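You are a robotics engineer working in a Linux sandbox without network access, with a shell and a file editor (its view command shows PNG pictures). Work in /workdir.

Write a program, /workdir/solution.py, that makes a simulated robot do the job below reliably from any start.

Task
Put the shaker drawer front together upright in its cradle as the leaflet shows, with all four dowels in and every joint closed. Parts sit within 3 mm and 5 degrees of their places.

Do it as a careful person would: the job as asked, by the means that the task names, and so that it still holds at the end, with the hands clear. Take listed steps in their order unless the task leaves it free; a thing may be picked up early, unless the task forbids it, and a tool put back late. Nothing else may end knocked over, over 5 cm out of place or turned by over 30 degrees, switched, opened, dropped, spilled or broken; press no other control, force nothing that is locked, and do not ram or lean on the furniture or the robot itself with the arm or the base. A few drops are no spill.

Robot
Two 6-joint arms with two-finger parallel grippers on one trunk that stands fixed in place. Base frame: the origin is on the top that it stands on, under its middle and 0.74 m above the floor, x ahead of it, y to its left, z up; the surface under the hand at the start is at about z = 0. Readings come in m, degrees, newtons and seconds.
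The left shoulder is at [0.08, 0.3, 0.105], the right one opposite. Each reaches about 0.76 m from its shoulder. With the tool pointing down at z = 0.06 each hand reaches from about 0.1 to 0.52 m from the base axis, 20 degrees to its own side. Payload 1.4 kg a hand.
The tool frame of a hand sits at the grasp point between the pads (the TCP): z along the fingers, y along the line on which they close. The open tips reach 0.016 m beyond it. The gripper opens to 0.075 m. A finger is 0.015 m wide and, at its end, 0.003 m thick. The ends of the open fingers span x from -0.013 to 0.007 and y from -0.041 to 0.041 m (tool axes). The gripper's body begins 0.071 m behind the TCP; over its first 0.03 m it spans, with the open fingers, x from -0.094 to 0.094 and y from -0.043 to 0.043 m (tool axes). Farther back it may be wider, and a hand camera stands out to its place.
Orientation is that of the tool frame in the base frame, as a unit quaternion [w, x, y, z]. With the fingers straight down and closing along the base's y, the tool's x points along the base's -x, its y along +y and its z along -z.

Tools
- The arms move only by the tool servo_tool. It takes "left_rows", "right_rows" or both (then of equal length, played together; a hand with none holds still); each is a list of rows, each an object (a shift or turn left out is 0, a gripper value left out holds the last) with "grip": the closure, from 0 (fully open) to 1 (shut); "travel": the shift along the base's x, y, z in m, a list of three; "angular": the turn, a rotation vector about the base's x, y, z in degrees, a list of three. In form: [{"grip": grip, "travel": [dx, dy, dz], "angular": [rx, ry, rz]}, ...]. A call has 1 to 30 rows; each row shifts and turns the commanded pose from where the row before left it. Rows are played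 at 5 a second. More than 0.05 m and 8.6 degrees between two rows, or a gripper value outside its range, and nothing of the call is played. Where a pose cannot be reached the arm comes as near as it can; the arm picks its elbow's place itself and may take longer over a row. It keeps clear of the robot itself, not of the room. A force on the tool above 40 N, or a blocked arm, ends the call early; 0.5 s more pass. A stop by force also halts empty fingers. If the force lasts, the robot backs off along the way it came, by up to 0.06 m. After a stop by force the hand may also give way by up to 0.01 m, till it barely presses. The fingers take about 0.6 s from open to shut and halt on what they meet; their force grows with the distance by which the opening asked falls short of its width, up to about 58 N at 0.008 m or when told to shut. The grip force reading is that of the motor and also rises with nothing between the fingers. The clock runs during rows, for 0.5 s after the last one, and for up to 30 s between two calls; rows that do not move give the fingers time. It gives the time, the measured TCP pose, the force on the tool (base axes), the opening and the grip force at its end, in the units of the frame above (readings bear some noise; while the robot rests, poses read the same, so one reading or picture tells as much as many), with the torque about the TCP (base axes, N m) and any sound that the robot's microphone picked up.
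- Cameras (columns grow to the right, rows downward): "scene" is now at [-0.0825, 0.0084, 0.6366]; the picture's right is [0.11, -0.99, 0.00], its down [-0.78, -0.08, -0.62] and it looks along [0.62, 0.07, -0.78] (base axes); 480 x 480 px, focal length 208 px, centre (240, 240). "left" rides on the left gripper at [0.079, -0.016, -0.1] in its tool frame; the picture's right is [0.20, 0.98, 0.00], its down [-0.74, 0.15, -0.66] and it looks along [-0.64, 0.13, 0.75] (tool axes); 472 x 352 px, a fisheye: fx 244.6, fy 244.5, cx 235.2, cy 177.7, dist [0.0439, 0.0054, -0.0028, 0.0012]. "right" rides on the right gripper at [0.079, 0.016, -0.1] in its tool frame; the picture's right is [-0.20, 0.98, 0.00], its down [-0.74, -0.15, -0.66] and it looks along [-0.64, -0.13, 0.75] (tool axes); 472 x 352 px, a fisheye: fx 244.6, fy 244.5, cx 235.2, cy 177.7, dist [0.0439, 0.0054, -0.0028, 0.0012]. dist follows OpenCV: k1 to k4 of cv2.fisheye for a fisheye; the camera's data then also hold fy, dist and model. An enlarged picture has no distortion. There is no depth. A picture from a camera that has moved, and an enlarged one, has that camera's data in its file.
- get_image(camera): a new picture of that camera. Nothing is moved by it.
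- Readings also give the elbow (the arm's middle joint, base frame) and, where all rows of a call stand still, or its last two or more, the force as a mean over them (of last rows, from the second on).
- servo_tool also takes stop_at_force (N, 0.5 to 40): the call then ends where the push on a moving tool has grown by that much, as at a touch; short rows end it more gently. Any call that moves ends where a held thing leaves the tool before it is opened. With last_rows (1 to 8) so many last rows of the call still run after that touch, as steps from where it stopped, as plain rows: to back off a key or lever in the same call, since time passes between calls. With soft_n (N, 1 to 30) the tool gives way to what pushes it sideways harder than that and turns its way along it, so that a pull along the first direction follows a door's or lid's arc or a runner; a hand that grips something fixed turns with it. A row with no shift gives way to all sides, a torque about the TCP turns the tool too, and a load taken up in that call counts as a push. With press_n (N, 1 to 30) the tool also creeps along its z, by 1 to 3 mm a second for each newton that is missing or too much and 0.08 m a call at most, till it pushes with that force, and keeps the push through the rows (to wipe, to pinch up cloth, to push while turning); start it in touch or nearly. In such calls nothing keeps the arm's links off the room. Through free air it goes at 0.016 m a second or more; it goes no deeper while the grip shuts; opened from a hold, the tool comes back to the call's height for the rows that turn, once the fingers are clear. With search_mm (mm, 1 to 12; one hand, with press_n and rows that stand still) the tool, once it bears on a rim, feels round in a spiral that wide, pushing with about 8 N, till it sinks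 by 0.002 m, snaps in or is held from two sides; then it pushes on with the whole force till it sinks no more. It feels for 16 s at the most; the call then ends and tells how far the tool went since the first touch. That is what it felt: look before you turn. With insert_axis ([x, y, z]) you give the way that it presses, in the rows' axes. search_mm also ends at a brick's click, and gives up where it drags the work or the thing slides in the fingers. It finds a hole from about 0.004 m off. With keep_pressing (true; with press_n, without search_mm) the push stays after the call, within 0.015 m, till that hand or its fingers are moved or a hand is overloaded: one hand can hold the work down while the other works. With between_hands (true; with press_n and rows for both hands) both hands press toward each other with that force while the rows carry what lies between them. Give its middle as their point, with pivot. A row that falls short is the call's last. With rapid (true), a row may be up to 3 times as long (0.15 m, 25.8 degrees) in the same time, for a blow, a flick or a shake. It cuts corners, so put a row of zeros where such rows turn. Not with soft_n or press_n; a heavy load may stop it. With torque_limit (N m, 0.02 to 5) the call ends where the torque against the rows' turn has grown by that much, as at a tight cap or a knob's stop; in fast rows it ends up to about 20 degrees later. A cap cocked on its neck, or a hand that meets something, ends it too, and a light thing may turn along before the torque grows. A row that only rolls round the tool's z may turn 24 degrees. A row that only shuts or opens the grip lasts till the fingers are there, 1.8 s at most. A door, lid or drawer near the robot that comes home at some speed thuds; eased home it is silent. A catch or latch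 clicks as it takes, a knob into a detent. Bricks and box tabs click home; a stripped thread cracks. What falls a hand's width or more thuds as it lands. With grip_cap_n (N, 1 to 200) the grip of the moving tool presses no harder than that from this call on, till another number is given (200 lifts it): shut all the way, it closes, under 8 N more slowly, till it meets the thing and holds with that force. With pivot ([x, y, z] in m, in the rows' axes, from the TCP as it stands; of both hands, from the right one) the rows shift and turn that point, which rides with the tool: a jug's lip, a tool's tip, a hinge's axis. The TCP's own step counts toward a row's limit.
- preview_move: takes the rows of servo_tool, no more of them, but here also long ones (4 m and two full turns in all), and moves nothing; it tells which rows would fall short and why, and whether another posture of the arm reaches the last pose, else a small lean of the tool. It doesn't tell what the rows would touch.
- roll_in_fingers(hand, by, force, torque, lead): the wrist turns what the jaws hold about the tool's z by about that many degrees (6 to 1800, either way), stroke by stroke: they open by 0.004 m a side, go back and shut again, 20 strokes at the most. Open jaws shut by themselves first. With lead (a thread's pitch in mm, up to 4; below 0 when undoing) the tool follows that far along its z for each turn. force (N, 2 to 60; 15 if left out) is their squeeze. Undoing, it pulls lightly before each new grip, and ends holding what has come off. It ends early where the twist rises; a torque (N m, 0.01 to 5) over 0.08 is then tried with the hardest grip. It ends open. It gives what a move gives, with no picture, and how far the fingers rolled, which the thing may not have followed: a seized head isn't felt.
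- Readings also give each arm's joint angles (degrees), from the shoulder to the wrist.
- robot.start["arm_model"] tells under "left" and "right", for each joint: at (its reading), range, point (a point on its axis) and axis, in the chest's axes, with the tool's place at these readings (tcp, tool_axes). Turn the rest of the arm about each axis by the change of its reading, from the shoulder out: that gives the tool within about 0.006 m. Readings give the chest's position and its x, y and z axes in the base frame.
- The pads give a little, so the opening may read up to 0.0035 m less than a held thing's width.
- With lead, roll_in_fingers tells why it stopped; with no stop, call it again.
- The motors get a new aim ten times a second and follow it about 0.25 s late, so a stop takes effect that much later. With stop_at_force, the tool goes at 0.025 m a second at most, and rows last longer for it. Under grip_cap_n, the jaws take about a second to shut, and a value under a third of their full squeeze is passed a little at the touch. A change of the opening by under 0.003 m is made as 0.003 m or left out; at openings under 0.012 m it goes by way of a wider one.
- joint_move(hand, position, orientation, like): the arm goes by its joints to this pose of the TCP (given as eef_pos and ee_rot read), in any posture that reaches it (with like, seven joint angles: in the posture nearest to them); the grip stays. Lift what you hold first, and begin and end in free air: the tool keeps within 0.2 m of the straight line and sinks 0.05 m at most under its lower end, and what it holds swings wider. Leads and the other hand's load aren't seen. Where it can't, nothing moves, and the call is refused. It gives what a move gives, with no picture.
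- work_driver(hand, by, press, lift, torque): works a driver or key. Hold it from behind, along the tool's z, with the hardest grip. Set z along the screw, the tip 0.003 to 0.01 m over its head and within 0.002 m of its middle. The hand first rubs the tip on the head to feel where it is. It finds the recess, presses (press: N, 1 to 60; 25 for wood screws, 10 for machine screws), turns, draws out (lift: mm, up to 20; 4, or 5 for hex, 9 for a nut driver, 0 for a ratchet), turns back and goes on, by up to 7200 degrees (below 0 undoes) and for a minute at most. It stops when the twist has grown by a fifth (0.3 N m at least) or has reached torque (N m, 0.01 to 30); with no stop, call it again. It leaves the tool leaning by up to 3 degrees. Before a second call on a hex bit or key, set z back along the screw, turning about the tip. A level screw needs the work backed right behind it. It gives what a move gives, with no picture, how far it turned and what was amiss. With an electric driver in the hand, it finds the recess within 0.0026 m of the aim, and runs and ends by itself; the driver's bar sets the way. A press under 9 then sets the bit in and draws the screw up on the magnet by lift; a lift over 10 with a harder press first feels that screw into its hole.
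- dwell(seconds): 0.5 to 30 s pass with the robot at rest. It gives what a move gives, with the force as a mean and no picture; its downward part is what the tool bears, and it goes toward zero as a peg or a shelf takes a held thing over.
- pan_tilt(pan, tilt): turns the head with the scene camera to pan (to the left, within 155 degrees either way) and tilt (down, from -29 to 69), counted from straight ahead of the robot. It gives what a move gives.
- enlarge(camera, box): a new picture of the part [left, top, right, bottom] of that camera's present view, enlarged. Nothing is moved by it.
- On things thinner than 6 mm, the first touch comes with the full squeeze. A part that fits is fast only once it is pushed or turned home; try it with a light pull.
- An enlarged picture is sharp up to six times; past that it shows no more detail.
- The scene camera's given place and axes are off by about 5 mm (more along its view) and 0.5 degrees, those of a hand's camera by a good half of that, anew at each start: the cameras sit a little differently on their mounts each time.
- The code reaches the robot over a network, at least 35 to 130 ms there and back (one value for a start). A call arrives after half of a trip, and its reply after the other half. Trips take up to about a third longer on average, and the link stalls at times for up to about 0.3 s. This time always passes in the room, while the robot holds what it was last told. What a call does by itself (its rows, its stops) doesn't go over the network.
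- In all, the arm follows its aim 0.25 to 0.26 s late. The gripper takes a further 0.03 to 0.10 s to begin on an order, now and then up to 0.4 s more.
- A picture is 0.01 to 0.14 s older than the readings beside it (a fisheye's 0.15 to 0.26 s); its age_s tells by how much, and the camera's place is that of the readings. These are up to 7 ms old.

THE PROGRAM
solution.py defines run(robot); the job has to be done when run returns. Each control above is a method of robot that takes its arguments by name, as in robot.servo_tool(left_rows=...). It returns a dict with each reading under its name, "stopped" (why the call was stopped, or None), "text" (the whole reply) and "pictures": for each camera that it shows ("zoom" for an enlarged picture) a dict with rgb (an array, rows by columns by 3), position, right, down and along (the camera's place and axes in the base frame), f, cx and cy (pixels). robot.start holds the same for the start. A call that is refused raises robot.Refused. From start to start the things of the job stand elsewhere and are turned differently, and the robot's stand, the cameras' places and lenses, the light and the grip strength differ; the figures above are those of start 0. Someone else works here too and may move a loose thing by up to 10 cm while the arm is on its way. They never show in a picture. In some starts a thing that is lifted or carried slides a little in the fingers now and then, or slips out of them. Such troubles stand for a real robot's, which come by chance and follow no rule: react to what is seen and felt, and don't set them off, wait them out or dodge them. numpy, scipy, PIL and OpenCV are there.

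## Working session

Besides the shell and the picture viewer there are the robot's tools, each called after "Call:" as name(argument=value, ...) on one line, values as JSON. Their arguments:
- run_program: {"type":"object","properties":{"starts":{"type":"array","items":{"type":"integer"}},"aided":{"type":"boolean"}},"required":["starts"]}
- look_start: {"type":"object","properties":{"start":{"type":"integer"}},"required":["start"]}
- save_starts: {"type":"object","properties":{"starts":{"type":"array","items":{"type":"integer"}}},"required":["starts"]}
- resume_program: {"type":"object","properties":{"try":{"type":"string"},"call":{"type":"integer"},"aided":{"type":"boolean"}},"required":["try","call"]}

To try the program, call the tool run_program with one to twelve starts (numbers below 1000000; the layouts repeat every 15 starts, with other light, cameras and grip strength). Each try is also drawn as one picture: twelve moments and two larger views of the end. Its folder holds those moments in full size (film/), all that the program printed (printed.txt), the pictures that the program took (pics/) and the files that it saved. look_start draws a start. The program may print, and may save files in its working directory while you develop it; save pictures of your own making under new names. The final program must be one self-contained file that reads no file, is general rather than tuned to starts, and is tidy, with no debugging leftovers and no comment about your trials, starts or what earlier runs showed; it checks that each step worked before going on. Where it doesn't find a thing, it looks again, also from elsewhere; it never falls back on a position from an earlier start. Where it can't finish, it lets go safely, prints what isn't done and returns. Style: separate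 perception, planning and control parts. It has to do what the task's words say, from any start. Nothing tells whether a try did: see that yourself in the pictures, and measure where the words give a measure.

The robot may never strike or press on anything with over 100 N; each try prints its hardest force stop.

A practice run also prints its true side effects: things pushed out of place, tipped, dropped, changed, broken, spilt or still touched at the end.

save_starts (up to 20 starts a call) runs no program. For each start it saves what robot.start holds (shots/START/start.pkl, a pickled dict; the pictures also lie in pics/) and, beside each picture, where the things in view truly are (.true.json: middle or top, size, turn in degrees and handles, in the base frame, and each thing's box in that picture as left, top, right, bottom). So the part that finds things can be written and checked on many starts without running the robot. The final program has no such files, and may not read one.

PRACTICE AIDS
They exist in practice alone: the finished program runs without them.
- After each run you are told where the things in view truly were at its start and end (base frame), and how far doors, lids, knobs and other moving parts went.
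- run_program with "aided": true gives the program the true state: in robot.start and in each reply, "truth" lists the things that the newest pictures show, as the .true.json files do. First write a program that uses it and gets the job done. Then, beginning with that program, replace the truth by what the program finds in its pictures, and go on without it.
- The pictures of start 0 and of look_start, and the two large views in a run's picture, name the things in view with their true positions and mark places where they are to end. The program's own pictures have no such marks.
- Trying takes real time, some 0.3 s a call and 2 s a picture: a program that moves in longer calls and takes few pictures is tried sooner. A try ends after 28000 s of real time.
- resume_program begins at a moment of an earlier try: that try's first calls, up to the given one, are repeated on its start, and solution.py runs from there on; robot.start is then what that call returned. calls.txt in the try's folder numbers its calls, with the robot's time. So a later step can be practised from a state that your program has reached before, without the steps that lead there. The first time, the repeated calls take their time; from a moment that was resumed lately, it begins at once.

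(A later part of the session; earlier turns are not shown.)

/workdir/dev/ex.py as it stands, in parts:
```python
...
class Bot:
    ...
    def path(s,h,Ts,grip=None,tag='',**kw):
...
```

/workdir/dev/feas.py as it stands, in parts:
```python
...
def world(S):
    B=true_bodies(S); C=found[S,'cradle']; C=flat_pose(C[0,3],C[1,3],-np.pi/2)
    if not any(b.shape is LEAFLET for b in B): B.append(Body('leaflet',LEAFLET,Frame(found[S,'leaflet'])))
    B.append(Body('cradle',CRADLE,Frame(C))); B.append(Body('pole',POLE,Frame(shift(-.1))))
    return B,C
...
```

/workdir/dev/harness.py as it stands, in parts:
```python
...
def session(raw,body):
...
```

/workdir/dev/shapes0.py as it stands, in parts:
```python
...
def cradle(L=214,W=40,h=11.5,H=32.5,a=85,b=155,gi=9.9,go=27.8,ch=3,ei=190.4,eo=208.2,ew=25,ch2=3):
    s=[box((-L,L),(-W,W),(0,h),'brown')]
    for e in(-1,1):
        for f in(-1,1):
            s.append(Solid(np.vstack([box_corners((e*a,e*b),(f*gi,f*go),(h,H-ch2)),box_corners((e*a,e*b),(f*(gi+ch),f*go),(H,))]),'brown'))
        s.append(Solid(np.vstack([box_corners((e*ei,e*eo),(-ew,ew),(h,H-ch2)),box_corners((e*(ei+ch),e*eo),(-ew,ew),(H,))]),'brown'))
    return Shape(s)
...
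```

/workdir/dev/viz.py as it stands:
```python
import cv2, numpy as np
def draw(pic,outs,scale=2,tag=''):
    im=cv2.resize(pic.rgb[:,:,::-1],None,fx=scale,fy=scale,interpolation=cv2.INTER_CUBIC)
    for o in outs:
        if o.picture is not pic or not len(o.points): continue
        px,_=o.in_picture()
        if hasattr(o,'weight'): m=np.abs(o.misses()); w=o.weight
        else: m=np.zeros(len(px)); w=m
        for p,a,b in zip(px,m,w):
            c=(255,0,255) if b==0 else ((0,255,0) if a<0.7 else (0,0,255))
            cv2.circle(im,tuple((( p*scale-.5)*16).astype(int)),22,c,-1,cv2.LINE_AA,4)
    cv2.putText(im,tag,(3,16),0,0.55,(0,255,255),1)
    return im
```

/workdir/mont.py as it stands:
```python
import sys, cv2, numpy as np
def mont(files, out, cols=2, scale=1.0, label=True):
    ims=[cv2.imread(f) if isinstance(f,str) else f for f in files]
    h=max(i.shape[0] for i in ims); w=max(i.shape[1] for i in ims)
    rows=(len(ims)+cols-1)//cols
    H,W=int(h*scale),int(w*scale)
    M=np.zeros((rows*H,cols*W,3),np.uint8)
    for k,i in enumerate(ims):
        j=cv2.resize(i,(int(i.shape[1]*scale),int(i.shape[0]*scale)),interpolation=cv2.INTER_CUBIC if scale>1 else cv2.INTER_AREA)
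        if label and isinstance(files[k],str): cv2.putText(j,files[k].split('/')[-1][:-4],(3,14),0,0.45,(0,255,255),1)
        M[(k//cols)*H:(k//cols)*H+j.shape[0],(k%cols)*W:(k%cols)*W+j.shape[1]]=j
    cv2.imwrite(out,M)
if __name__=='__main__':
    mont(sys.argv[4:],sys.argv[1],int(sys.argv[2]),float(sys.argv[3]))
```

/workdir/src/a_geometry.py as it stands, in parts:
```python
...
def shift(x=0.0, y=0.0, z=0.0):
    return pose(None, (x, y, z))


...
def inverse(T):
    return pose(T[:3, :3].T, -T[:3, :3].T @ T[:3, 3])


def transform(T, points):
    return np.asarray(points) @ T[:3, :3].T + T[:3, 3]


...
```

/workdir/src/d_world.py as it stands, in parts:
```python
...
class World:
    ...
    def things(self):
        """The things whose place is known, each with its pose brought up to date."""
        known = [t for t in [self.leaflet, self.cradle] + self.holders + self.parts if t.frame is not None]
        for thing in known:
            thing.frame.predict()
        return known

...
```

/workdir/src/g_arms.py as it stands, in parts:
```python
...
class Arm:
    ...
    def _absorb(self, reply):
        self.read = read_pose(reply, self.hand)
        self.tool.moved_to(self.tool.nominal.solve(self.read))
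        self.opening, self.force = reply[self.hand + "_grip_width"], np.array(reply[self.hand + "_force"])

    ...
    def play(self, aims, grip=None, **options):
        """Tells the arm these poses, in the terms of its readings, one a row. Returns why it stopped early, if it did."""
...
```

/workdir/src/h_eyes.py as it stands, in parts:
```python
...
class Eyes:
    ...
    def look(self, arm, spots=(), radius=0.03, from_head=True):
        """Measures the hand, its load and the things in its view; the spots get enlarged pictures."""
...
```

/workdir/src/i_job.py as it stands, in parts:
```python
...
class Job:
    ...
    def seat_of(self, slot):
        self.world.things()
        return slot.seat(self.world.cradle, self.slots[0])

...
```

```bash
cd /workdir && cat src/f_plans.py src/g_arms.py src/h_eyes.py src/i_job.py
```

```text
from e_space import *
# ======================================================================================
# Planning: the places of the parts, and grasps that bring them there
# ======================================================================================


class Slot:
    """The place of one part, in the cradle's axes.

    The part goes straight down: it enters what takes it `entry` mm above its seat and is clear of
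    everything at `clear` mm. `aims` pairs each part that takes it with the point where it enters."""

    def __init__(self, name, shape, x, z, entry, clear, aims=(), attitude=np.eye(4)):
        self.name, self.shape = name, shape
        self.nominal = shift(x * MM, 0, (CRADLE_FLOOR + z) * MM) @ attitude
        self.entry, self.clear = entry * MM, clear * MM
        self.aims = [(slot, np.array([x, 0, CRADLE_FLOOR + z]) * MM) for slot, x, z in aims]
        self.part, self.is_done = None, False

    def assembly(self):
        """The cradle's axes as the part that sits here carries them."""
        return self.part.T @ inverse(self.nominal)

    def seat(self, cradle, bed):
        """Where the part belongs, given how the bottom rail `bed` and the parts that take it truly stand."""
        base = cradle.T.copy()
        if not self.aims:
            return base @ self.nominal
        base[:2, 3] = bed.assembly()[:2, 3]
        base[:3, :3] = base[:3, :3] @ about(2, heading(inverse(base) @ bed.assembly()))
        wanted = np.array([point for _, point in self.aims])
        found = np.array([transform(inverse(base) @ slot.assembly(), point) for slot, point in self.aims])
        span = found[-1] - found[0]
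        yaw = math.atan2(span[1], span[0]) if len(found) > 1 else 0.0
        base = base @ flat_pose(*found.mean(0)[:2], yaw) @ shift(*-wanted.mean(0)[:2])
        return base @ self.nominal


def assembly_steps():
    """The slots in the order of the leaflet."""
    names = {-1: "left", 1: "right"}
    bed = Slot("bottom rail", RAIL, 0, 25, 22, 22)
    lower = {e: Slot(f"lower {names[e]} dowel", DOWEL, e * 165, 50, 19, 19, [(bed, e * 165, 50)]) for e in SIDES}
    stiles = {e: Slot(f"{names[e]} stile", STILE, e * 165, 95, 19, 27, [(lower[e], e * 165, 69)],
                      HALF_Z if e > 0 else np.eye(4)) for e in SIDES}
    muntin = Slot("muntin", MUNTIN, 0, 95, 8, 8, [(bed, 0, 50)])
    panels = [Slot(f"{names[e]} panel", PANEL, e * 80, 94.05, 99, 107,
                   [(stiles[e], e * 149, 140), (muntin, e * 11, 140)][::-e]) for e in SIDES]
    upper = {e: Slot(f"upper {names[e]} dowel", DOWEL, e * 165, 140, 19, 27, [(stiles[e], e * 165, 140)]) for e in SIDES}
    top = Slot("top rail", RAIL, 0, 165, 19, 19, [(upper[e], e * 165, 159) for e in SIDES], HALF_X)
    return [bed, *lower.values(), *stiles.values(), muntin, *panels, *upper.values(), top]


FLIPS = np.array([np.eye(4), HALF_X, HALF_Y, HALF_Z])
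SYMMETRIES = {RAIL: FLIPS[[0, 3]], STILE: FLIPS[:2], MUNTIN: FLIPS, PANEL: FLIPS,
              DOWEL: np.array([turn(z=a * DEG) @ flip for flip in FLIPS[:2] for a in range(0, 360, 10)])}
FINGER_ROOM = 16 * MM  # by which the fingers open wider than what they take
PICK_LIFT = 35 * MM


class Grasp:
    """A pose of the tool on a part, the width that it holds, and how unwelcome it is."""

    def __init__(self, T, width, cost=0.0):
        self.T, self.width, self.cost = T, width, cost


def pinches(attitude, points, width, tilts, set_back=(0,), cost=0.0):
    """Grasps from above that close along y, at points (x, z) of the part turned into this attitude."""
    return [Grasp(attitude @ shift(x * MM, 0, z * MM) @ turn(y=math.pi - tilt * DEG) @ shift(z=-back * MM), width * MM,
                  cost + (x / 60) ** 2 + min(((tilt - 15) / 30) ** 2, 4.0) + 0.4 * back)
            for (x, z), tilt, back in itertools.product(points, range(*tilts, 5), set_back)]


def grasps_of(shape):
    quarter, upright = turn(z=math.pi / 2), np.eye(4)
    along_rail = range(-100, 101, 20)
    if shape is RAIL:
        grasps = [g for flip in FLIPS[:2] for g in pinches(flip, [(x, 13) for x in along_rail], 19, (-20, 70))]
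        grasps += [g for e in SIDES for g in pinches(turn(x=e * math.pi / 2), [(x, 4) for x in along_rail[1::2]], 50,
                                                     (-10, 45), cost=3.0)]
    elif shape is STILE:
        grasps = [g for flip in FLIPS[[0, 3]] for g in pinches(flip @ quarter, [(0, 30)], 50, (-20, 135), (0, 4))
                  + pinches(flip, [(0, 30)], 19, (-20, 135), cost=0.5)]
    elif shape is MUNTIN:
        grasps = (pinches(quarter, [(0, 30)], 40, (-20, 135), (0, 4))
                  + pinches(upright, [(0, 30)], 19, (-20, 135), cost=0.5))
    elif shape is PANEL:
        grasps = pinches(upright, [(x, 40) for x in range(-45, 46, 15)] + [(-56, z) for z in (40, 20, 0)], 5.8, (-30, 115))
    else:
        grasps = pinches(upright, [(0, 14)], 9.5, (-20, 135), (0, 7))
    centres, radii = tool_spheres(0.0, np.array([0.079, 0.0, -0.1]))
    behind = radii > 0.01
    gaps = Obstacles([Body("part", shape, Frame(np.eye(4)))]).gaps(
        placed(np.array([g.T for g in grasps]), centres[behind]), radii[behind])
    return [grasp for grasp, gap in zip(grasps, gaps) if gap > 6 * MM]


GRASPS = {shape: grasps_of(shape) for shape in SYMMETRIES}


def strain(margins, gaps):
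    """How unwelcome postures are that come this near to the joints' limits and to other things."""
    cost = (np.maximum(14 * DEG - margins, 0) / (6 * DEG)) ** 2 + (np.maximum(12 * MM - gaps, 0) / (8 * MM)) ** 2
    return np.where((margins > 2 * DEG) & (gaps > 1 * MM), cost, np.inf)


def reach_costs(chain, camera, obstacles, shape, T, grasps, heights):
    """For a part at T and each grasp: the least strain of holding it at all the heights above T, and the
    pose of the part, among those that look the same, for which that holds."""
    alike = T @ SYMMETRIES[shape]
    lifts = np.array([shift(z=height) for height in heights])
    q = chain.solve(lifts[:, None, None] @ alike[:, None] @ np.array([grasp.T for grasp in grasps]))
    margins = chain.margin(q).min(0)
    gaps, widths = np.zeros(margins.shape), np.array([grasp.width for grasp in grasps])
    for width in set(widths):
        chosen = (margins > 0) & (widths == width)
        if chosen.any():
            space = Space(chain, tool_spheres(width + FINGER_ROOM, camera), obstacles)
            gaps[chosen] = np.min([space.clearance(postures[chosen]) for postures in q], axis=0)
    costs = strain(margins, gaps) + 0.1 * (q[0, ..., 4] ** 2 + q[0, ..., 5] ** 2)
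    return costs.min(0), alike[costs.argmin(0)]
from f_plans import *
# ======================================================================================
# Control: the arms
# ======================================================================================

FULL_OPENING = 0.075


class Setback(Exception):
    """A step did not go as planned and has to be taken up again."""


def read_pose(reply, hand):
    w, x, y, z = reply[hand + "_ee_rot"]
    return pose(Rotation.from_quat([x, y, z, w]).as_matrix(), reply[hand + "_eef_pos"])


class Arm:
    """One arm: its readings, the pose that it was last told, where it truly is and what it holds."""

    def __init__(self, robot, hand):
        start = robot.start
        self.robot, self.hand, self.held = robot, hand, None
        nominal = Chain(start["arm_model"][hand], np.array(start["chest position"]))
        self.aim = read_pose(start, hand)
        self.tool = ToolPlacement(nominal, nominal.solve(self.aim))
        self.lens = Picture(start["pictures"][hand])
        self.camera = Placement(inverse(self.aim) @ self.lens.given, spread(2.8, 0.3), spread(0.01, 0.003), self.tool)
        self.lens.frame = self.camera
        self._absorb(start)

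    @property
    def chain(self):
        return self.tool.chain

    @property
    def T(self):
        return self.tool.predict()

    def posture(self):
        return self.tool.q + self.tool.joint_errors(self.tool.q)

    def _absorb(self, reply):
        self.read = read_pose(reply, self.hand)
        self.tool.moved_to(self.tool.nominal.solve(self.read))
        self.opening, self.force = reply[self.hand + "_grip_width"], np.array(reply[self.hand + "_force"])

    def bodies(self):
        """The arm as bodies; the first two are its fingers."""
        self.tool.predict()
        foot = Body("foot", ARM_FOOT, Frame(pose(None, self.chain.base * [1, 1, 0])))
        return gripper_bodies(self.tool, self.opening, np.eye(4)) + link_bodies(self.chain, self.posture()) + [foot]

    def spheres(self):
        """Spheres that cover the gripper and its load, in the tool's axes."""
        centres, radii = tool_spheres(self.opening, self.camera.relative[:3, 3])
        if self.held is None:
            return centres, radii
        load = transform(self.held.frame.relative, self.held.shape.skin(0.015))
        return np.vstack([centres, load]), np.r_[radii, np.full(len(load), 1 * MM)]

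    def play(self, aims, grip=None, **options):
        """Tells the arm these poses, in the terms of its readings, one a row. Returns why it stopped early, if it did."""
        for first in range(0, len(aims), 30):
            rows = []
            for aim in aims[first:first + 30]:
                rows.append({"travel": (aim[:3, 3] - self.aim[:3, 3]).tolist(),
                             "angular": np.degrees(rotation_vector(aim[:3, :3] @ self.aim[:3, :3].T)).tolist()})
                if grip is not None:
                    rows[-1]["grip"] = grip
                self.aim = aim
            reply = self.robot.servo_tool(**{self.hand + "_rows": rows}, **options)
            self._absorb(reply)
            if reply["stopped"]:
                self.aim = self.read
                return reply["stopped"]
        return None

    def rest(self):
        self.play([self.aim])

    def follow(self, route, pace=1.0):
        """Runs through joint readings, evenly and with a gentle start and end."""
        nominal = self.tool.nominal
        q = np.vstack([joint_line(a, b, 1 * DEG) for a, b in zip([nominal.solve(self.aim), *route], route)])
        poses = nominal.forward(q)
        turns = np.linalg.norm(rotation_vector(poses[:-1, :3, :3].transpose(0, 2, 1) @ poses[1:, :3, :3]), axis=1)
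        shifts = np.linalg.norm(np.diff(poses[:, :3, 3], axis=0), axis=1)
        lengths = np.r_[0, np.cumsum(np.maximum.reduce([shifts / 0.035, turns / (6.5 * DEG), np.abs(np.diff(q, axis=0)).max(1) / (7 * DEG)]))]
        count = math.ceil(lengths[-1] / pace) + 2
        speeds = np.minimum(np.minimum(np.arange(count), np.arange(count)[::-1]) + 1.0, 3.0)
        stations = np.cumsum(speeds) / speeds.sum() * lengths[-1]
        stop = self.play(nominal.forward(np.stack([np.interp(stations, lengths, joint) for joint in q.T], 1)))
        if stop:
            raise Setback(f"the {self.hand} arm was stopped: {stop}")

    def readings_at(self, T):
        return self.tool.readings_for(self.chain.solve(T))

    def glide(self, T, pace=0.3):
        """Moves the tool along a straight line, with the command as far ahead of the joints as it is now."""
        start, lead = self.T, self.tool.nominal.solve(self.aim) - self.tool.q
        count = 1 + int(np.linalg.norm(T[:3, 3] - start[:3, 3]) / (10 * MM))
        self.follow([self.readings_at(blend(start, T, k / count)) + lead for k in range(1, count + 1)], pace)

    def steer(self, T, points=np.zeros((1, 3)), tolerance=0.3 * MM, tries=12):
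        """Urges the joints through their friction until the readings put the points, which are given in
        the tool's axes, where they are with the tool at T. Heights count less. Returns the miss that is left."""
        nominal, goal = self.tool.nominal, self.readings_at(T)
        for attempt in range(tries + 1):
            miss = np.linalg.norm((transform(self.T, points) - transform(T, points)) * [1, 1, 0.4], axis=1).max()
            if attempt == tries or (miss < tolerance and np.linalg.norm(step_between(self.T, T)[3:]) < 0.4 * DEG):
                return miss
            step = (goal - self.tool.q) * np.clip(2 * tolerance / miss, 1.0, 1.6)
            told = nominal.solve(self.aim)
            stop = self.play(nominal.forward(told + np.array([[0.3], [0.7], [1.0], [1.0]]) * step))
            if stop:
                raise Setback(f"the {self.hand} arm was stopped: {stop}")

    def open_to(self, width):
        grip = 1 - min(width / FULL_OPENING, 1.0)
        self.play([self.aim] * 3, grip)

    def shut(self):
        self.play([self.aim] * 5, 1.0)

    def take(self, part, shifts=(1.0, 1.0, 1.0), turns=2.0):
        """From now on the part rides on the tool."""
        relative = inverse(self.T) @ part.T
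        into_part = carried(relative)
        covariance, slack = (into_part @ C @ into_part.T for C in (spread(shifts, turns), spread(0.15, 0.25)))
        part.frame, part.support, self.held = Placement(relative, covariance, slack, self.tool), self, part
        self.tool.loosen(0.7)
from g_arms import *
# ======================================================================================
# Control: taking pictures and bringing what is known up to date
# ======================================================================================

RESTING = {LEAFLET: (LEANING, (-140 * DEG, -40 * DEG)), RAIL: (shift(z=0.025), (-math.pi, 0.0))}
FOUND = 0.3  # the least merit of a search result that is followed up


class Eyes:
    """The three cameras."""

    def __init__(self, robot, world, arms):
        self.robot, self.world, self.arms = robot, world, arms
        self.lens = Picture(robot.start["pictures"]["scene"])
        self.pan_tilt = robot.start["head pan, tilt"]
        self.head = Placement(self.lens.given, spread((5, 5, 8), 0.5), spread(0.03, 0.003))
        self.lens.frame = self.head
        self.pole = Body("pole", POLE, Frame(shift(-0.1)))

    def robot_bodies(self):
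        return [body for arm in self.arms for body in arm.bodies()]

    def _enlarged(self, camera, box):
        return self.robot.enlarge(camera=camera, box=[int(v) for v in box])["pictures"]["zoom"]

    def close_up(self, camera, lens, points):
        """An enlarged picture around the points, or None if they are out of view."""
        lens.frame.predict()
        pixels = lens.project(points)
        if not lens.contains(pixels).any():
            return None
        low, high = np.maximum(pixels.min(0), 0), np.minimum(pixels.max(0), (lens.width, lens.height))
        half = int(np.clip((high - low).max() / 2, 40, 110))
        middle = np.clip((low + high) / 2, half, np.array([lens.width, lens.height]) - half).astype(int)
        return Picture(self._enlarged(camera, np.r_[middle - half, middle + half]), lens.frame)

    def overview(self):
        """A sharp picture of the whole table from the head."""
        wide = self.robot.get_image(camera="scene")["pictures"]["scene"]
        lens = Picture(wide)
        self.head.relative = lens.given @ inverse(self.lens.given) @ self.head.relative
        self.head.predict()
        self.lens, lens.frame = lens, self.head
        size = lens.width // 3
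        top = np.clip(lens.project(np.array([0.7, 0.0, 0.15]))[1] - 10, 0, size)
        tiles = [self._enlarged("scene", (x, y, x + size, y + size)) for y in (top, top + size) for x in (0, size, 2 * size)]
        return Picture(mosaic(wide, tiles, 3), self.head)

    def survey(self):
        """Finds every thing that is not where it was believed to be."""
        world, picture = self.world, self.overview()
        table = TableMap(picture)
        if world.table is None:
            world.set_table(table.table)
        for thing in world.things():
            table.explain(thing.shape, thing.T)
        fresh = []
        for thing in [world.leaflet, world.cradle] + world.parts[:2] + world.holders:
            if thing.frame is None and self._search(table, thing):
                fresh.append(thing)
        robot = self.robot_bodies()
        fit = world.fit_for([picture], robot)
        fit.views = [(picture, [thing for thing in world.things() if thing.support is None])]
        fit.run((20, 14, 9, 6))
        fit.views = [(picture, world.things())]
        world.accept(fit.run((4, 3, 2)))
        for part in world.parts:
            if part.frame is not None and (part in fresh or part.support in fresh):
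                self.tell_groove(part, [picture])

    def _search(self, table, thing):
        attitude, yaws = RESTING.get(thing.shape, (np.eye(4), (-math.pi, 0.0)))
        contents = [(shape, at) for _, shape, at in CONTENTS.get(thing.shape, [])]
        T, merit = table.find(thing.shape, attitude, [c for c in contents if c[0] is not DOWEL], yaws)
        if merit < FOUND:
            return False
        thing.stand(T)
        for part, (_, at) in zip(self.world.contents(thing), contents):
            part.rest_in(thing, at)
        for body in [thing] + self.world.contents(thing):
            table.explain(body.shape, body.T)
        return True

    def tell_groove(self, part, pictures):
        """Decides on which side of a part its groove is."""
        if part.shape in LOOK_ALIKES:
            poses = [part.T] + [part.T @ flip for flip in LOOK_ALIKES[part.shape]]
            return self.world.try_poses(part, poses, pictures, self.robot_bodies(), (2, 2))

    def look(self, arm, spots=(), radius=0.03, from_head=True):
        """Measures the hand, its load and the things in its view; the spots get enlarged pictures."""
        world = self.world
        arm.rest()
        wide = Picture(self.robot.get_image(camera=arm.hand)["pictures"][arm.hand], arm.camera)
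        robot = self.robot_bodies()
        is_mount_unsure = arm.held is None and np.diag(arm.camera.covariance)[:3].min() > (1 * MM) ** 2
        fingers = [body for body in robot if body.name == "finger" and body.frame is arm.tool and is_mount_unsure]
        fit = world.fit_for([wide], robot, fingers)
        self._line_up(arm, wide, fit)
        fit.run((14, 9, 6, 4, 3))
        pictures = [wide]
        for spot in spots:
            around = spot + radius * np.vstack([np.eye(3), -np.eye(3)])
            for camera, lens in [(arm.hand, arm.lens)] + [("scene", self.lens)] * from_head:
                saved = [(frame, frame.T) for frame in fit.frames]
                pictures.append(self.close_up(camera, lens, around))
                for frame, T in saved:
                    frame.T = T
        pictures = [picture for picture in pictures if picture is not None]
        rough, fit = {frame: frame.T for frame in fit.frames}, world.fit_for(pictures, robot, fingers)
        for frame, T in rough.items():
            frame.T = T
        fit.run((6, 4, 3, 2) if len(spots) else (2,))
        world.accept(fit)
        return fit

    def _line_up(self, arm, wide, fit):
        """Turns the tool, with all that rides on it, so that the still things lie roughly right in its picture."""
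        still = [body for body in fit.views[0][1] if getattr(body, "support", arm) is not arm]
        middle, offset = best_shift(wide, still, fit.scene, 44)
        seen, expected = wide.rays(np.array([middle + offset, middle]))
        eye = arm.camera.T[:3, 3]
        correction = pose(None, eye) @ pose(rotation(np.cross(seen, expected))) @ pose(None, -eye)
        for frame in fit.frames:
            if arm.tool in (frame, frame.base):
                frame.T = correction @ frame.T
from h_eyes import *
# ======================================================================================
# Control: the job
# ======================================================================================

BERTH = 25 * MM
WIDTHS = {RAIL: 19 * MM}


class Job:
    def __init__(self, robot):
        self.world, self.slots = World(), assembly_steps()
        self.arms = [Arm(robot, hand) for hand in HANDS]
        self.eyes = Eyes(robot, self.world, self.arms)

    def other(self, arm):
        return self.arms[1 - self.arms.index(arm)]

    def obstacles(self, arm, without=(), other_arm=True):
        bodies = [thing for thing in self.world.things() if thing is not arm.held and thing not in without]
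        other = self.other(arm)
        bodies += other.bodies() + [Body("camera", STALK, other.tool)] if other_arm else other.bodies()[-1:]
        return Obstacles(bodies + [self.eyes.pole], self.world.table)

    def travel(self, arm, posture):
        space = Space(arm.chain, arm.spheres(), self.obstacles(arm))
        route = PathFinder(space, arm.posture(), posture, BERTH).find()
        if route is None:
            raise Setback(f"no free way for the {arm.hand} arm")
        arm.follow([arm.tool.readings_for(q) for q in route[1:]])

    def park(self, arm):
        if np.abs(arm.posture() - PARKED).max() > 8 * DEG:
            self.travel(arm, PARKED)

    def raise_arms(self):
        for arm in self.arms:
            halfway = (arm.tool.q + PARKED) / 2
            arm.follow([np.r_[arm.tool.q[0], halfway[1:]], PARKED])

    def seat_of(self, slot):
        self.world.things()
        return slot.seat(self.world.cradle, self.slots[0])

    def pick_costs(self, arm, part, grasps):
        return reach_costs(arm.chain, arm.camera.relative[:3, 3], self.obstacles(arm, [part], False), part.shape, part.T,
                           grasps, (0, PICK_LIFT))

    def place_costs(self, arm, slot, grasps):
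        return reach_costs(arm.chain, arm.camera.relative[:3, 3], self.obstacles(arm, (), False), slot.shape,
                           self.seat_of(slot), grasps, (0, slot.clear + 8 * MM))

    def plan(self, slot):
        grasps, options = GRASPS[slot.shape], []
        for arm in self.arms:
            placing = self.place_costs(arm, slot, grasps)[0] + [grasp.cost for grasp in grasps]
            if np.isinf(placing).all():
                continue
            for part in self.world.parts:
                if part.shape is slot.shape and part.slot is None:
                    picking, poses = self.pick_costs(arm, part, grasps)
                    best = np.argmin(picking + placing)
                    options.append((picking[best] + placing[best], arm, part, grasps[best], inverse(part.T) @ poses[best]))
        if not options or np.isinf(min(option[0] for option in options)):
            raise Unfinished(f"no grasp for the {slot.name}")
        return min(options, key=lambda option: option[0])

    def stand_off(self, arm, T, heights):
        """The highest posture above the tool pose T that the arm has room for."""
        space = Space(arm.chain, arm.spheres(), self.obstacles(arm))
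        postures = arm.chain.solve(np.array([shift(z=height) @ T for height in heights]))
        good = (arm.chain.margin(postures) > 4 * DEG) & (space.clearance(postures) > 5 * MM)
        return postures[np.argmax(good) if good.any() else -1]

    def pick(self, arm, part, grasp, alike):
        def target():
            self.world.things()
            return part.T @ alike @ grasp.T

        self.park(self.other(arm))
        arm.open_to(grasp.width + 2 * FINGER_ROOM)
        self.travel(arm, self.stand_off(arm, target(), (0.09, 0.07, 0.05, PICK_LIFT)))
        self.eyes.look(arm)
        arm.glide(shift(z=PICK_LIFT) @ target())
        arm.open_to(grasp.width + FINGER_ROOM)
        fit = self.eyes.look(arm, [target()[:3, 3]], from_head=False)
        print("groove", self.eyes.tell_groove(part, [picture for picture, _ in fit.views]))
        arm.glide(shift(z=12 * MM) @ target())
        arm.steer(shift(z=10 * MM) @ target(), tolerance=0.8 * MM)
        arm.glide(target())
        arm.steer(target(), tolerance=0.6 * MM)
        arm.shut()
        print("shut", arm.opening, arm.force)
        arm.take(part)
        arm.glide(shift(z=PICK_LIFT) @ arm.T, 0.2)
        self.eyes.look(arm)

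    def place(self, arm, slot):
        part = arm.held
        grasp = Grasp(inverse(part.frame.relative), arm.opening)
        cost, poses = self.place_costs(arm, slot, [grasp])
        alike = inverse(self.seat_of(slot)) @ poses[0]
        part.frame.relative = part.frame.relative @ inverse(alike)
        part.frame.covariance, part.frame.slack = (carried(inverse(alike)) @ C @ carried(inverse(alike)).T
                                                   for C in (part.frame.covariance, part.frame.slack))

        def target(height):
            return shift(z=height) @ self.seat_of(slot) @ inverse(part.frame.relative)

        def miss():
            return ((transform(inverse(self.seat_of(slot)) @ part.T, tips) - tips) / MM).ravel()

        spots = np.array([transform(self.world.cradle.T, point) for _, point in slot.aims] or [self.seat_of(slot)[:3, 3]])
        tips = transform(inverse(shift(z=slot.entry) @ self.seat_of(slot)), spots)
        self.travel(arm, self.stand_off(arm, target(slot.clear), (0.04, 0.025, 0.015, 0.008)))
        self.eyes.look(arm)
        arm.glide(target(slot.clear + 8 * MM))
        self.eyes.look(arm, spots)
        print("miss", miss())
        for _ in range(4):
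            print("steer", arm.steer(target(slot.entry + 3 * MM), transform(part.frame.relative, tips)) / MM)
            self.eyes.look(arm, spots)
            print("miss", miss())
            if np.abs(miss().reshape(-1, 3)[:, :2]).max() < 0.5:
                break
        mark("hover")
        for height in np.arange(slot.entry + 1 * MM, slot.entry - 6 * MM, -2 * MM):
            arm.steer(target(height), transform(part.frame.relative, tips), tries=2)
            print("down", round(height / MM), miss(), arm.force)
        arm.glide(target(0), 0.1)
        print("glided", miss(), arm.force)
        for _ in range(4):
            arm.play([shift(z=-1 * MM * k) @ arm.aim for k in (1, 2, 3, 3)])
            self.world.things()
            print("press", miss(), arm.force, (arm.aim[:3, 3] - arm.read[:3, 3]) / MM)
        arm.play([blend(arm.aim, arm.read, k) for k in (0.3, 0.7, 1.0)])
        self.eyes.look(arm, spots)
        print("seated", miss(), arm.force)
        arm.open_to(grasp.width + FINGER_ROOM)
        base = self.world.cradle
        part.rest_in(base, inverse(base.T) @ part.T)
        arm.held, part.slot, slot.part = None, slot, part
        arm.tool.loosen(0.7)
        arm.glide(shift(z=0.04) @ arm.T, 0.2)
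        self.eyes.look(arm, spots)
        print("left", step_between(base.T @ slot.nominal, part.T) / np.repeat([MM, DEG], 3))
        slot.is_done = True

    def do(self, slot):
        arm = next((arm for arm in self.arms if arm.held), None)
        if arm is None:
            cost, arm, part, grasp, alike = self.plan(slot)
            print("==", slot.name, arm.hand, round(cost, 2), grasp.T[:3, 3] / MM, round(180 - lean(grasp.T) / DEG), grasp.width)
            self.pick(arm, part, grasp, alike)
            mark("picked")
        self.place(arm, slot)


def mark(name):
    pass
```

```bash
cd /workdir && cat dev/harness.py dev/sol_main.py dev/cfg.json solution.py dev/an.py dev/sub.py dev/data.py dev/t_survey.py; ls runs; ls runs/013_start0
```

```text
"""dev only: counts calls, saves states for resuming, draws the fits"""
import sys,os,io,json,pickle,time,glob,traceback,importlib
sys.path[:0]=['/workdir/dev','/workdir/src','/workdir']
import numpy as np, cv2
import i_job as J, d_world as W, a_geometry as A, h_eyes as E, g_arms as GA
from viz import draw
from mont import mont
np.set_printoptions(precision=1,suppress=True,linewidth=200)
SHAPES={n:v for m in (A,J) for n,v in vars(m).items() if isinstance(v,A.Shape)}
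NAMES={id(v):n for n,v in SHAPES.items()}
class Robot:
    def __init__(s,robot,n=0): s.r=robot; s.n=n; s.start=robot.start; s.Refused=getattr(robot,'Refused',Exception); s.log=[]; s.last=None
    def __getattr__(s,name):
        if name.startswith('_'): raise AttributeError(name)
        def f(**kw):
            r=getattr(s.r,name)(**kw); s.n+=1
            s.log.append((s.n,name,kw,{k:v for k,v in r.items() if k!='pictures'}))
            if 'clock' in r: s.last=r
            if r.get('stopped'): print(f'  [{s.n}] STOP',r['stopped'])
            snd=[l for l in r.get('text','').split('\n') if 'sound' in l or 'heard' in l]
            if snd: print(f'  [{s.n}]',snd)
            return r
        return f
class P(pickle.Pickler):
    def persistent_id(s,o):
        if isinstance(o,Robot): return 'robot'
        if isinstance(o,A.Shape): return NAMES.get(id(o))
class U(pickle.Unpickler):
    def persistent_load(s,k): return s.robot if k=='robot' else SHAPES[k]
def dump(o,f):
    with open(f,'wb') as h: P(h).dump(o)
def load(f,robot=None):
    u=U(open(f,'rb')); u.robot=robot; return u.load()
CUR={}
def mark(name):
    r=CUR['robot']; dump(CUR['job'],f'state_{r.n}.pkl'); print(f'@{r.n} {name}')
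def install(robot,cfg):
    CUR['robot']=robot; J.mark=mark; os.makedirs('fits',exist_ok=True); CUR['cal']=[]
    acc=W.World.accept
    def accept(self,fit):
        s=''
        for fr in fit.frames:
            if isinstance(fr,W.ToolPlacement):
                d=A.step_between(fr.pose_at(fr.q),fr.T); s+=f' tool {np.linalg.norm(d[:3])*1000:.1f}mm {np.degrees(np.linalg.norm(d[3:])):.2f}°'
                CUR['cal'].append((robot.n,fr.nominal.base[1]>0,fr.q.copy(),fr.T.copy(),fit.covariance(fr)))
        acc(self,fit)
        bodies=list(dict.fromkeys(o.body for o in fit.outlines))
        s+=' | '+' '.join(f'{b.name[:3]}{"*" if isinstance(getattr(b,"support",0),GA.Arm) else ""}:{fit.support(b)[0]:.2f}/{fit.support(b)[1]}' for b in bodies if fit.support(b)[1]>8)
        if cfg.get('verbose',1): print(f'  [{robot.n}] fit'+s)
        ims=[draw(p,fit.outlines,1.5 if p.width<600 else 1,f'{robot.n}') for p,_ in fit.views]
        mont(ims,f'fits/{robot.n:04d}.jpg',min(len(ims),3))
    W.World.accept=accept
def session(raw,body):
    cfg=json.load(open('/workdir/dev/cfg.json')); t=time.time()
    if cfg.get('resume') and raw.start.get('clock')!=0:
        n=int(cfg['resume'].split('_')[-1][:-4]); robot=Robot(raw,n); job=load(cfg['resume'],robot); fresh=False
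    else:
        robot=Robot(raw); job=J.Job(robot); fresh=True
    CUR['job']=job; install(robot,cfg)
    try: body(job,fresh,cfg)
    except Exception: print(traceback.format_exc()[-1200:])
    finally:
        pickle.dump((robot.log,CUR['cal']),open('log.pkl','wb')); mark('end'); print(f'{time.time()-t:.0f} s real')
import sys; sys.path[:0]=['/workdir/dev','/workdir/src']
import harness as H
def body(job,fresh,cfg):
    if fresh:
        job.raise_arms(); job.eyes.survey()
    for slot in job.slots[:cfg['upto']]:
        if not slot.is_done:
            H.mark(slot.name); job.do(slot)
def run(robot): H.session(robot,body)
{"upto":3,"resume":"/workdir/runs/013_start0/state_188.pkl"}
import sys; sys.path[:0]=['/workdir/dev','/workdir/src']
import harness as H, pickle
from i_job import *
def body(job,fresh,cfg):
    arm=job.arms[1]; c=arm.tool.nominal; out=[]
    arm.glide(shift(z=.02)@arm.T); q0=c.solve(arm.aim); A=arm.aim
    def rec(tag):
        r=arm.robot.last; out.append((tag,(c.solve(arm.aim)-q0)/DEG,(arm.tool.q-q0)/DEG,(arm.read[:3,3]-A[:3,3])/MM,arm.force,r['right_ft_torque'],r['right_joint angles']))
    def dwell(tag): arm._absorb(arm.robot.dwell(seconds=.5)); rec(tag)
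    try:
        for j in (2,1,3,0):
            for s in [1]*6+[-1]*12+[1]*6:
                q=c.solve(arm.aim); q[j]+=s*.2*DEG; arm.play([c.forward(q)]); rec(f'j{j}'); dwell('  d')
        for rows in (2,10,30):
            for d in (-3,-3,3,3,-3,-3,3,3):
                arm.play([shift(z=d*MM*(k+1)/rows)@arm.aim for k in range(rows)]); rec(f'z{d} {rows}'); dwell('  d')
    finally: pickle.dump(out,open('out.pkl','wb'))
def run(robot): H.session(robot,body)
import harness as H, pickle,glob
from i_job import *
np.set_printoptions(precision=2,suppress=True,linewidth=200)
def wrench_tau(c,q,r,h):
    T=c.forward(q); return c.jacobian(q).T@np.r_[T[:3,:3].T@r[h+'_force'],T[:3,:3].T@r[h+'_ft_torque']]
def trace(runs,S):
    st=pickle.load(open(f'/workdir/shots/{S}/start.pkl','rb')); C={h:Chain(st['arm_model'][h],np.array(st['chest position'])) for h in HANDS}
    aim={h:read_pose(st,h) for h in HANDS}; out=[]
    for run in runs:
        for n,name,kw,r in pickle.load(open(glob.glob(f'/workdir/runs/{run:03d}*')[0]+'/log.pkl','rb'))[0]:
            for h in HANDS:
                for row in kw.get(h+'_rows',[]):
                    aim[h]=pose(rotation(np.radians(row['angular']))@aim[h][:3,:3],aim[h][:3,3]+row['travel'])
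                if h+'_rows' in kw:
                    T=read_pose(r,h); q=C[h].solve(T); out.append((n,h,q,C[h].solve(aim[h])-q,wrench_tau(C[h],q,r,h),r,kw))
    return out
def sub(f,*pairs):
    f='/workdir/'+f; s=open(f).read()
    for a,b in pairs:
        assert s.count(a)==1,(f,s.count(a),a); s=s.replace(a,b)
    open(f,'w').write(s)
import sys; sys.path[:0]=['/workdir/dev','/workdir/src','/workdir']
from c_search import *
import pickle,time,json,glob
from mont import mont
LEAN=shift(z=.1325)@turn(x=-36*DEG)
def truth(S):
    d={}
    for f in glob.glob(f'/workdir/shots/*/pics/*.true.json'):
        if int(f.split('/')[3])%15==S%15:
            for x in json.load(open(f))['things']: d.setdefault((x['name'],round(x['centre'][0]*50+.013),round(x['centre'][1]*50+.013)),x)
    return list(d.values())
def survey_data(S):
    L=pickle.load(open(glob.glob(f'/workdir/runs/00[89]_start{S}/log.pkl')[0],'rb'))
    wide=L[2][3]['pictures']['scene']; tiles=[l[3]['pictures']['zoom'] for l in L[3:]]
    return wide,tiles
SH={'grooved rail':RAIL,'middle muntin':MUNTIN,'end stile':STILE,'inset panel':PANEL,'wooden dowel':DOWEL,'dowel holder':DOWEL_HOLDER,'panel holder':PANEL_HOLDER,'stile holder':STILE_HOLDER,'leaflet':LEAFLET}
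def true_bodies(S):
    B=[]
    for x in truth(S):
        c=x['centre']; T=flat_pose(c[0],c[1],x['yaw']*DEG,0 if 'holder' in x['name'] or x['name']=='leaflet' else c[2])
        if x['name']=='leaflet': T=T@LEAN
        if x['tilt']>170: T=T@turn(x=np.pi)
        B.append(Body(x['name'],SH[x['name']],Frame(T)))
    return B
from data import *
from e_space import *
from viz import draw
np.set_printoptions(precision=1,suppress=True,linewidth=170)
ims=[]
for S in map(int,sys.argv[1:]):
    data=mosaic(*survey_data(S),3); p=Picture(data); p.frame=Placement(p.given,spread((5,5,8),.5),spread(.02,.002)); t=time.time()
    W=World(); M=TableMap(p); rails=W.parts[:2]
    for th,A,yw in [(W.leaflet,LEANING,(-140*DEG,-40*DEG)),(W.cradle,np.eye(4),(-np.pi,0))]+[(r,shift(z=.025),(-np.pi,0)) for r in rails]+[(h,np.eye(4),(-np.pi,0)) for h in W.holders]:
        C=[(sh,T) for _,sh,T in CONTENTS.get(th.shape,[])]
        T,m=M.find(th.shape,A,C if th.shape is not DOWEL_HOLDER else [],yw); M.explain(th.shape,T); [M.explain(a,T@b) for a,b in C]
        th.stand(T)
        for part,(sh,at) in zip(W.contents(th),C): part.rest_in(th,at)
    t1=time.time()
    fit=W.fit_for([p],[]).run((20,14,9,6,4,3,2)); W.accept(fit); t2=time.time()
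    ev=[]
    for part in W.parts:
        if part.shape in LOOK_ALIKES: ev.append(np.array(W.try_poses(part,[part.T,part.T@LOOK_ALIKES[part.shape][0]],[p],[],(2,2))))
    fit=W.fit_for([p],[]).run((3,2)); W.accept(fit)
    tb=true_bodies(S); s=''
    for th in W.things():
        c=[b for b in tb if b.shape is th.shape]; sup=fit.support(th)
        s+=f'{th.name[:3]} {sup[0]:.2f}/{sup[1]}'
        if c:
            b=min(c,key=lambda b:np.linalg.norm(b.T[:3,3]-th.T[:3,3])); e=(th.T[:3,3]-b.T[:3,3])*1000
            s+=f' {e[0]:.0f},{e[1]:.0f}'+(f',{(heading(th.T)-heading(b.T)+np.pi/2)%np.pi/DEG-90:.0f}°' if th.shape is not DOWEL else '')
            if th.shape is RAIL and b.T[2,2]*th.T[2,2]<0 or th.shape is STILE and b.T[:3,0]@th.T[:3,0]<0: s+=' WRONG'
        s+=' | '
    print(S,f'{t1-t:.1f} {t2-t1:.1f} {time.time()-t2:.1f}',M.table.round(2).ravel().tolist(),ev,'\n  ',s)
    ims.append(draw(p,fit.outlines,1)[250:1150])
mont(ims[:2],'/workdir/view/a.png',1,0.9)
002_start1
003_start1
005_start1
006_start1
007_start1
008_start0
008_start1
008_start2
008_start3
008_start4
008_start5
008_start6
008_start7
009_start10
009_start11
009_start12
009_start13
009_start14
009_start8
009_start9
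010_start15
011_start0
012_start0
013_start0
014_start0
calls.txt
film
film.png
fits
log.pkl
pics
printed.txt
solution.py
state_112.pkl
state_132.pkl
state_188.pkl
state_210.pkl
state_237.pkl
state_261.pkl
state_285.pkl
state_48.pkl
state_88.pkl
```

View /workdir/start0/pics/000_scene.png

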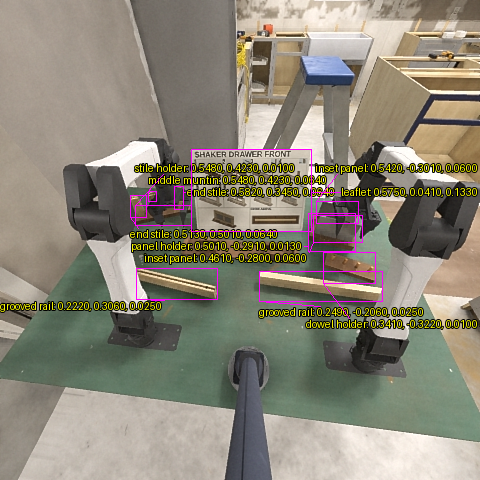

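```bash
cd /workdir && cp solution.py dev/exp014.py && cat > solution.py <<'EOF'
import sys; sys.path[:0]=['/workdir/dev','/workdir/src']
import harness as H, pickle
from i_job import *
def body(job,fresh,cfg):
    arm=next(a for a in job.arms if a.held); part=arm.held; slot=next(s for s in job.slots if not s.is_done)
    spots=np.array([transform(job.world.cradle.T,p) for _,p in slot.aims])
    tips=transform(inverse(shift(z=slot.entry)@job.seat_of(slot)),spots)
    def st(tag):
        job.world.things(); d=inverse(job.seat_of(slot))@part.T
        up=part.T[:3,2]*np.sign(part.T[2,2])
        print(tag,'tip',((transform(part.T,tips)-transform(job.seat_of(slot),tips))/MM).ravel(),'lean',up[:2]/DEG,'F',arm.force,'lead',(arm.aim[:3,3]-arm.read[:3,3])/MM,'t',arm.robot.last['clock'] if arm.robot.last else 0)
    st('start')
    arm.play([arm.aim]*3); st('rest')
    job.eyes.look(arm,spots); st('look')
    for n in (5,10,20,30):
        aim=arm.aim
        r=arm.robot.servo_tool(**{arm.hand+'_rows':[{}]*10},press_n=n,insert_axis=[0,0,-1]); arm._absorb(r); st(f'press {n}')
        print([l for l in r['text'].split('\n') if not l.startswith(('left','right','chest','head'))])
        arm.play([arm.aim]*3); st('rest')
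        job.eyes.look(arm,spots); st('look')
def run(robot): H.session(robot,body)
EOF
```

```text
(no output)
```

Call:
resume_program(try="013_start0", call=188)

```text
start 0: the program ran to its end; ended at 286 s after 29 calls; force stops 0; side effects: front dowel3 is still touched; picture: runs/015_start0/film.png
truly, at the start (base frame, m): grooved rail middle [0.222, 0.306, 0.025], turned -99.0 degrees; grooved rail middle [0.249, -0.206, 0.025], turned -94.0 degrees; middle muntin middle [0.548, 0.423, 0.064], turned -66.0 degrees; end stile middle [0.513, 0.501, 0.064], turned -66.0 degrees; inset panel middle [0.461, -0.28, 0.06], turned -105.0 degrees; wooden dowel middle [0.359, -0.264, 0.025], turned -17.0 degrees; wooden dowel middle [0.335, -0.341, 0.025], turned -17.0 degrees; end stile middle [0.582, 0.345, 0.064], turned 114.0 degrees; inset panel middle [0.542, -0.301, 0.06], turned -105.0 degrees; wooden dowel middle [0.347, -0.303, 0.025], turned -17.0 degrees; wooden dowel middle [0.323, -0.379, 0.025], turned -17.0 degrees; dowel holder middle [0.341, -0.322, 0.01], turned -107.0 degrees; panel holder middle [0.501, -0.291, 0.013], turned -105.0 degrees; stile holder middle [0.548, 0.423, 0.01], turned -66.0 degrees; leaflet middle [0.575, 0.041, 0.133], turned -84.0 degrees
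truly, at the end (base frame, m): grooved rail middle [0.381, 0.061, 0.038], turned 90.0 degrees; grooved rail middle [0.249, -0.206, 0.025], turned -94.0 degrees; middle muntin middle [0.548, 0.423, 0.064], turned -66.0 degrees; end stile middle [0.513, 0.501, 0.064], turned -66.0 degrees; inset panel middle [0.461, -0.28, 0.06], turned -105.0 degrees; end stile middle [0.582, 0.345, 0.064], turned 114.0 degrees; inset panel middle [0.542, -0.301, 0.06], turned -105.0 degrees; wooden dowel middle [0.383, 0.229, 0.069], turned 42.0 degrees; stile holder middle [0.548, 0.423, 0.01], turned -66.0 degrees; leaflet middle [0.575, 0.041, 0.133], turned -84.0 degrees
start tip [ 0.3  0.4 22.2] lean [-0.2  0. ] F [1.7 3.2 1.6] lead [-1.8 -0.8  3. ] t 0
rest tip [ 0.4  0.4 22.2] lean [-0.2  0. ] F [1.2 3.5 1.2] lead [-1.9 -0.8  3. ] t 258.4
  [193] fit tool 0.1mm 0.01° | cra:0.91/120 sti:0.90/39 rai:0.92/171 sti:0.82/10 mun:0.74/30 sti:0.88/39 dow*:0.72/84
look tip [ 0.3  0.4 22.2] lean [-0.2  0.1] F [1.4 3.2 0.7] lead [-1.9 -0.8  3. ] t 259.2
press 5 tip [-0.5  0.8  7.9] lean [-0.4 -0.5] F [2.4 2.9 3. ] lead [-1.3 -1.3 17.4] t 263.3
['clock: 263.3']
rest tip [-0.4  0.7  7.7] lean [-0.4 -0.5] F [1.2 2.9 2.8] lead [-1.4 -1.2 17.6] t 264.5
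  [199] fit tool 0.8mm 0.11° | cra:0.90/134 sti:0.74/46 rai:0.93/150 mun:0.72/28 sti:0.79/47 dow*:0.76/40
look tip [0.4 0.5 7.8] lean [-0.5 -0.5] F [2.  3.3 2.8] lead [-1.4 -1.2 17.6] t 265.4
press 10 tip [3.7 5.7 5.8] lean [-1.9 -3. ] F [-0.5  2.   8.7] lead [-3.9 -4.8 19.3] t 269.7
['clock: 269.7']
rest tip [3.1 5.8 5.8] lean [-1.9 -3. ] F [-0.9  0.2  6.3] lead [-3.3 -4.9 19.4] t 271.0
  [205] fit tool 1.3mm 0.26° | cra:0.85/133 sti:0.50/21 rai:0.87/103 mun:0.83/17 sti:0.70/29 dow*:0.19/25
look tip [3.5 6.1 7. ] lean [-2.2 -2.9] F [ 0.  -0.8  6.7] lead [-3.3 -5.  19.4] t 271.8
press 20 tip [4.6 8.8 4.6] lean [-3.2 -5.1] F [-5.5 -7.6 15.2] lead [-3.8 -6.4 21.6] t 276.4
['clock: 276.4']
rest tip [4.6 8.8 4.7] lean [-3.2 -5.1] F [-4.8 -7.6 14.6] lead [-3.8 -6.4 21.5] t 277.6
  [211] fit tool 1.9mm 0.33° | cra:0.83/132 sti:0.50/21 rai:0.82/87 mun:0.79/18 sti:0.80/29 dow*:0.18/16
look tip [5.5 9.1 6.5] lean [-3.7 -5.1] F [-5.2 -8.3 15.7] lead [-3.8 -6.5 21.5] t 278.5
press 30 tip [10.1 19.  -2.6] lean [-5.4 -8.4] F [-12.6 -20.4  21.6] lead [ -7.5 -14.3  30.1] t 282.9
['clock: 282.9']
rest tip [10.  19.  -2.6] lean [-5.4 -8.4] F [-12.  -19.4  22.4] lead [ -7.4 -14.3  30.1] t 284.1
  [217] fit tool 3.0mm 0.25° | cra:0.91/102 sti:0.54/25 rai:0.91/55 mun:0.89/17 sti:0.90/29
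look tip [11.9 19.5 -0.1] lean [-5.6 -8.5] F [-12.  -18.2  22.9] lead [ -7.4 -14.4  30.1] t 285.0
@217 end
65 s real
```

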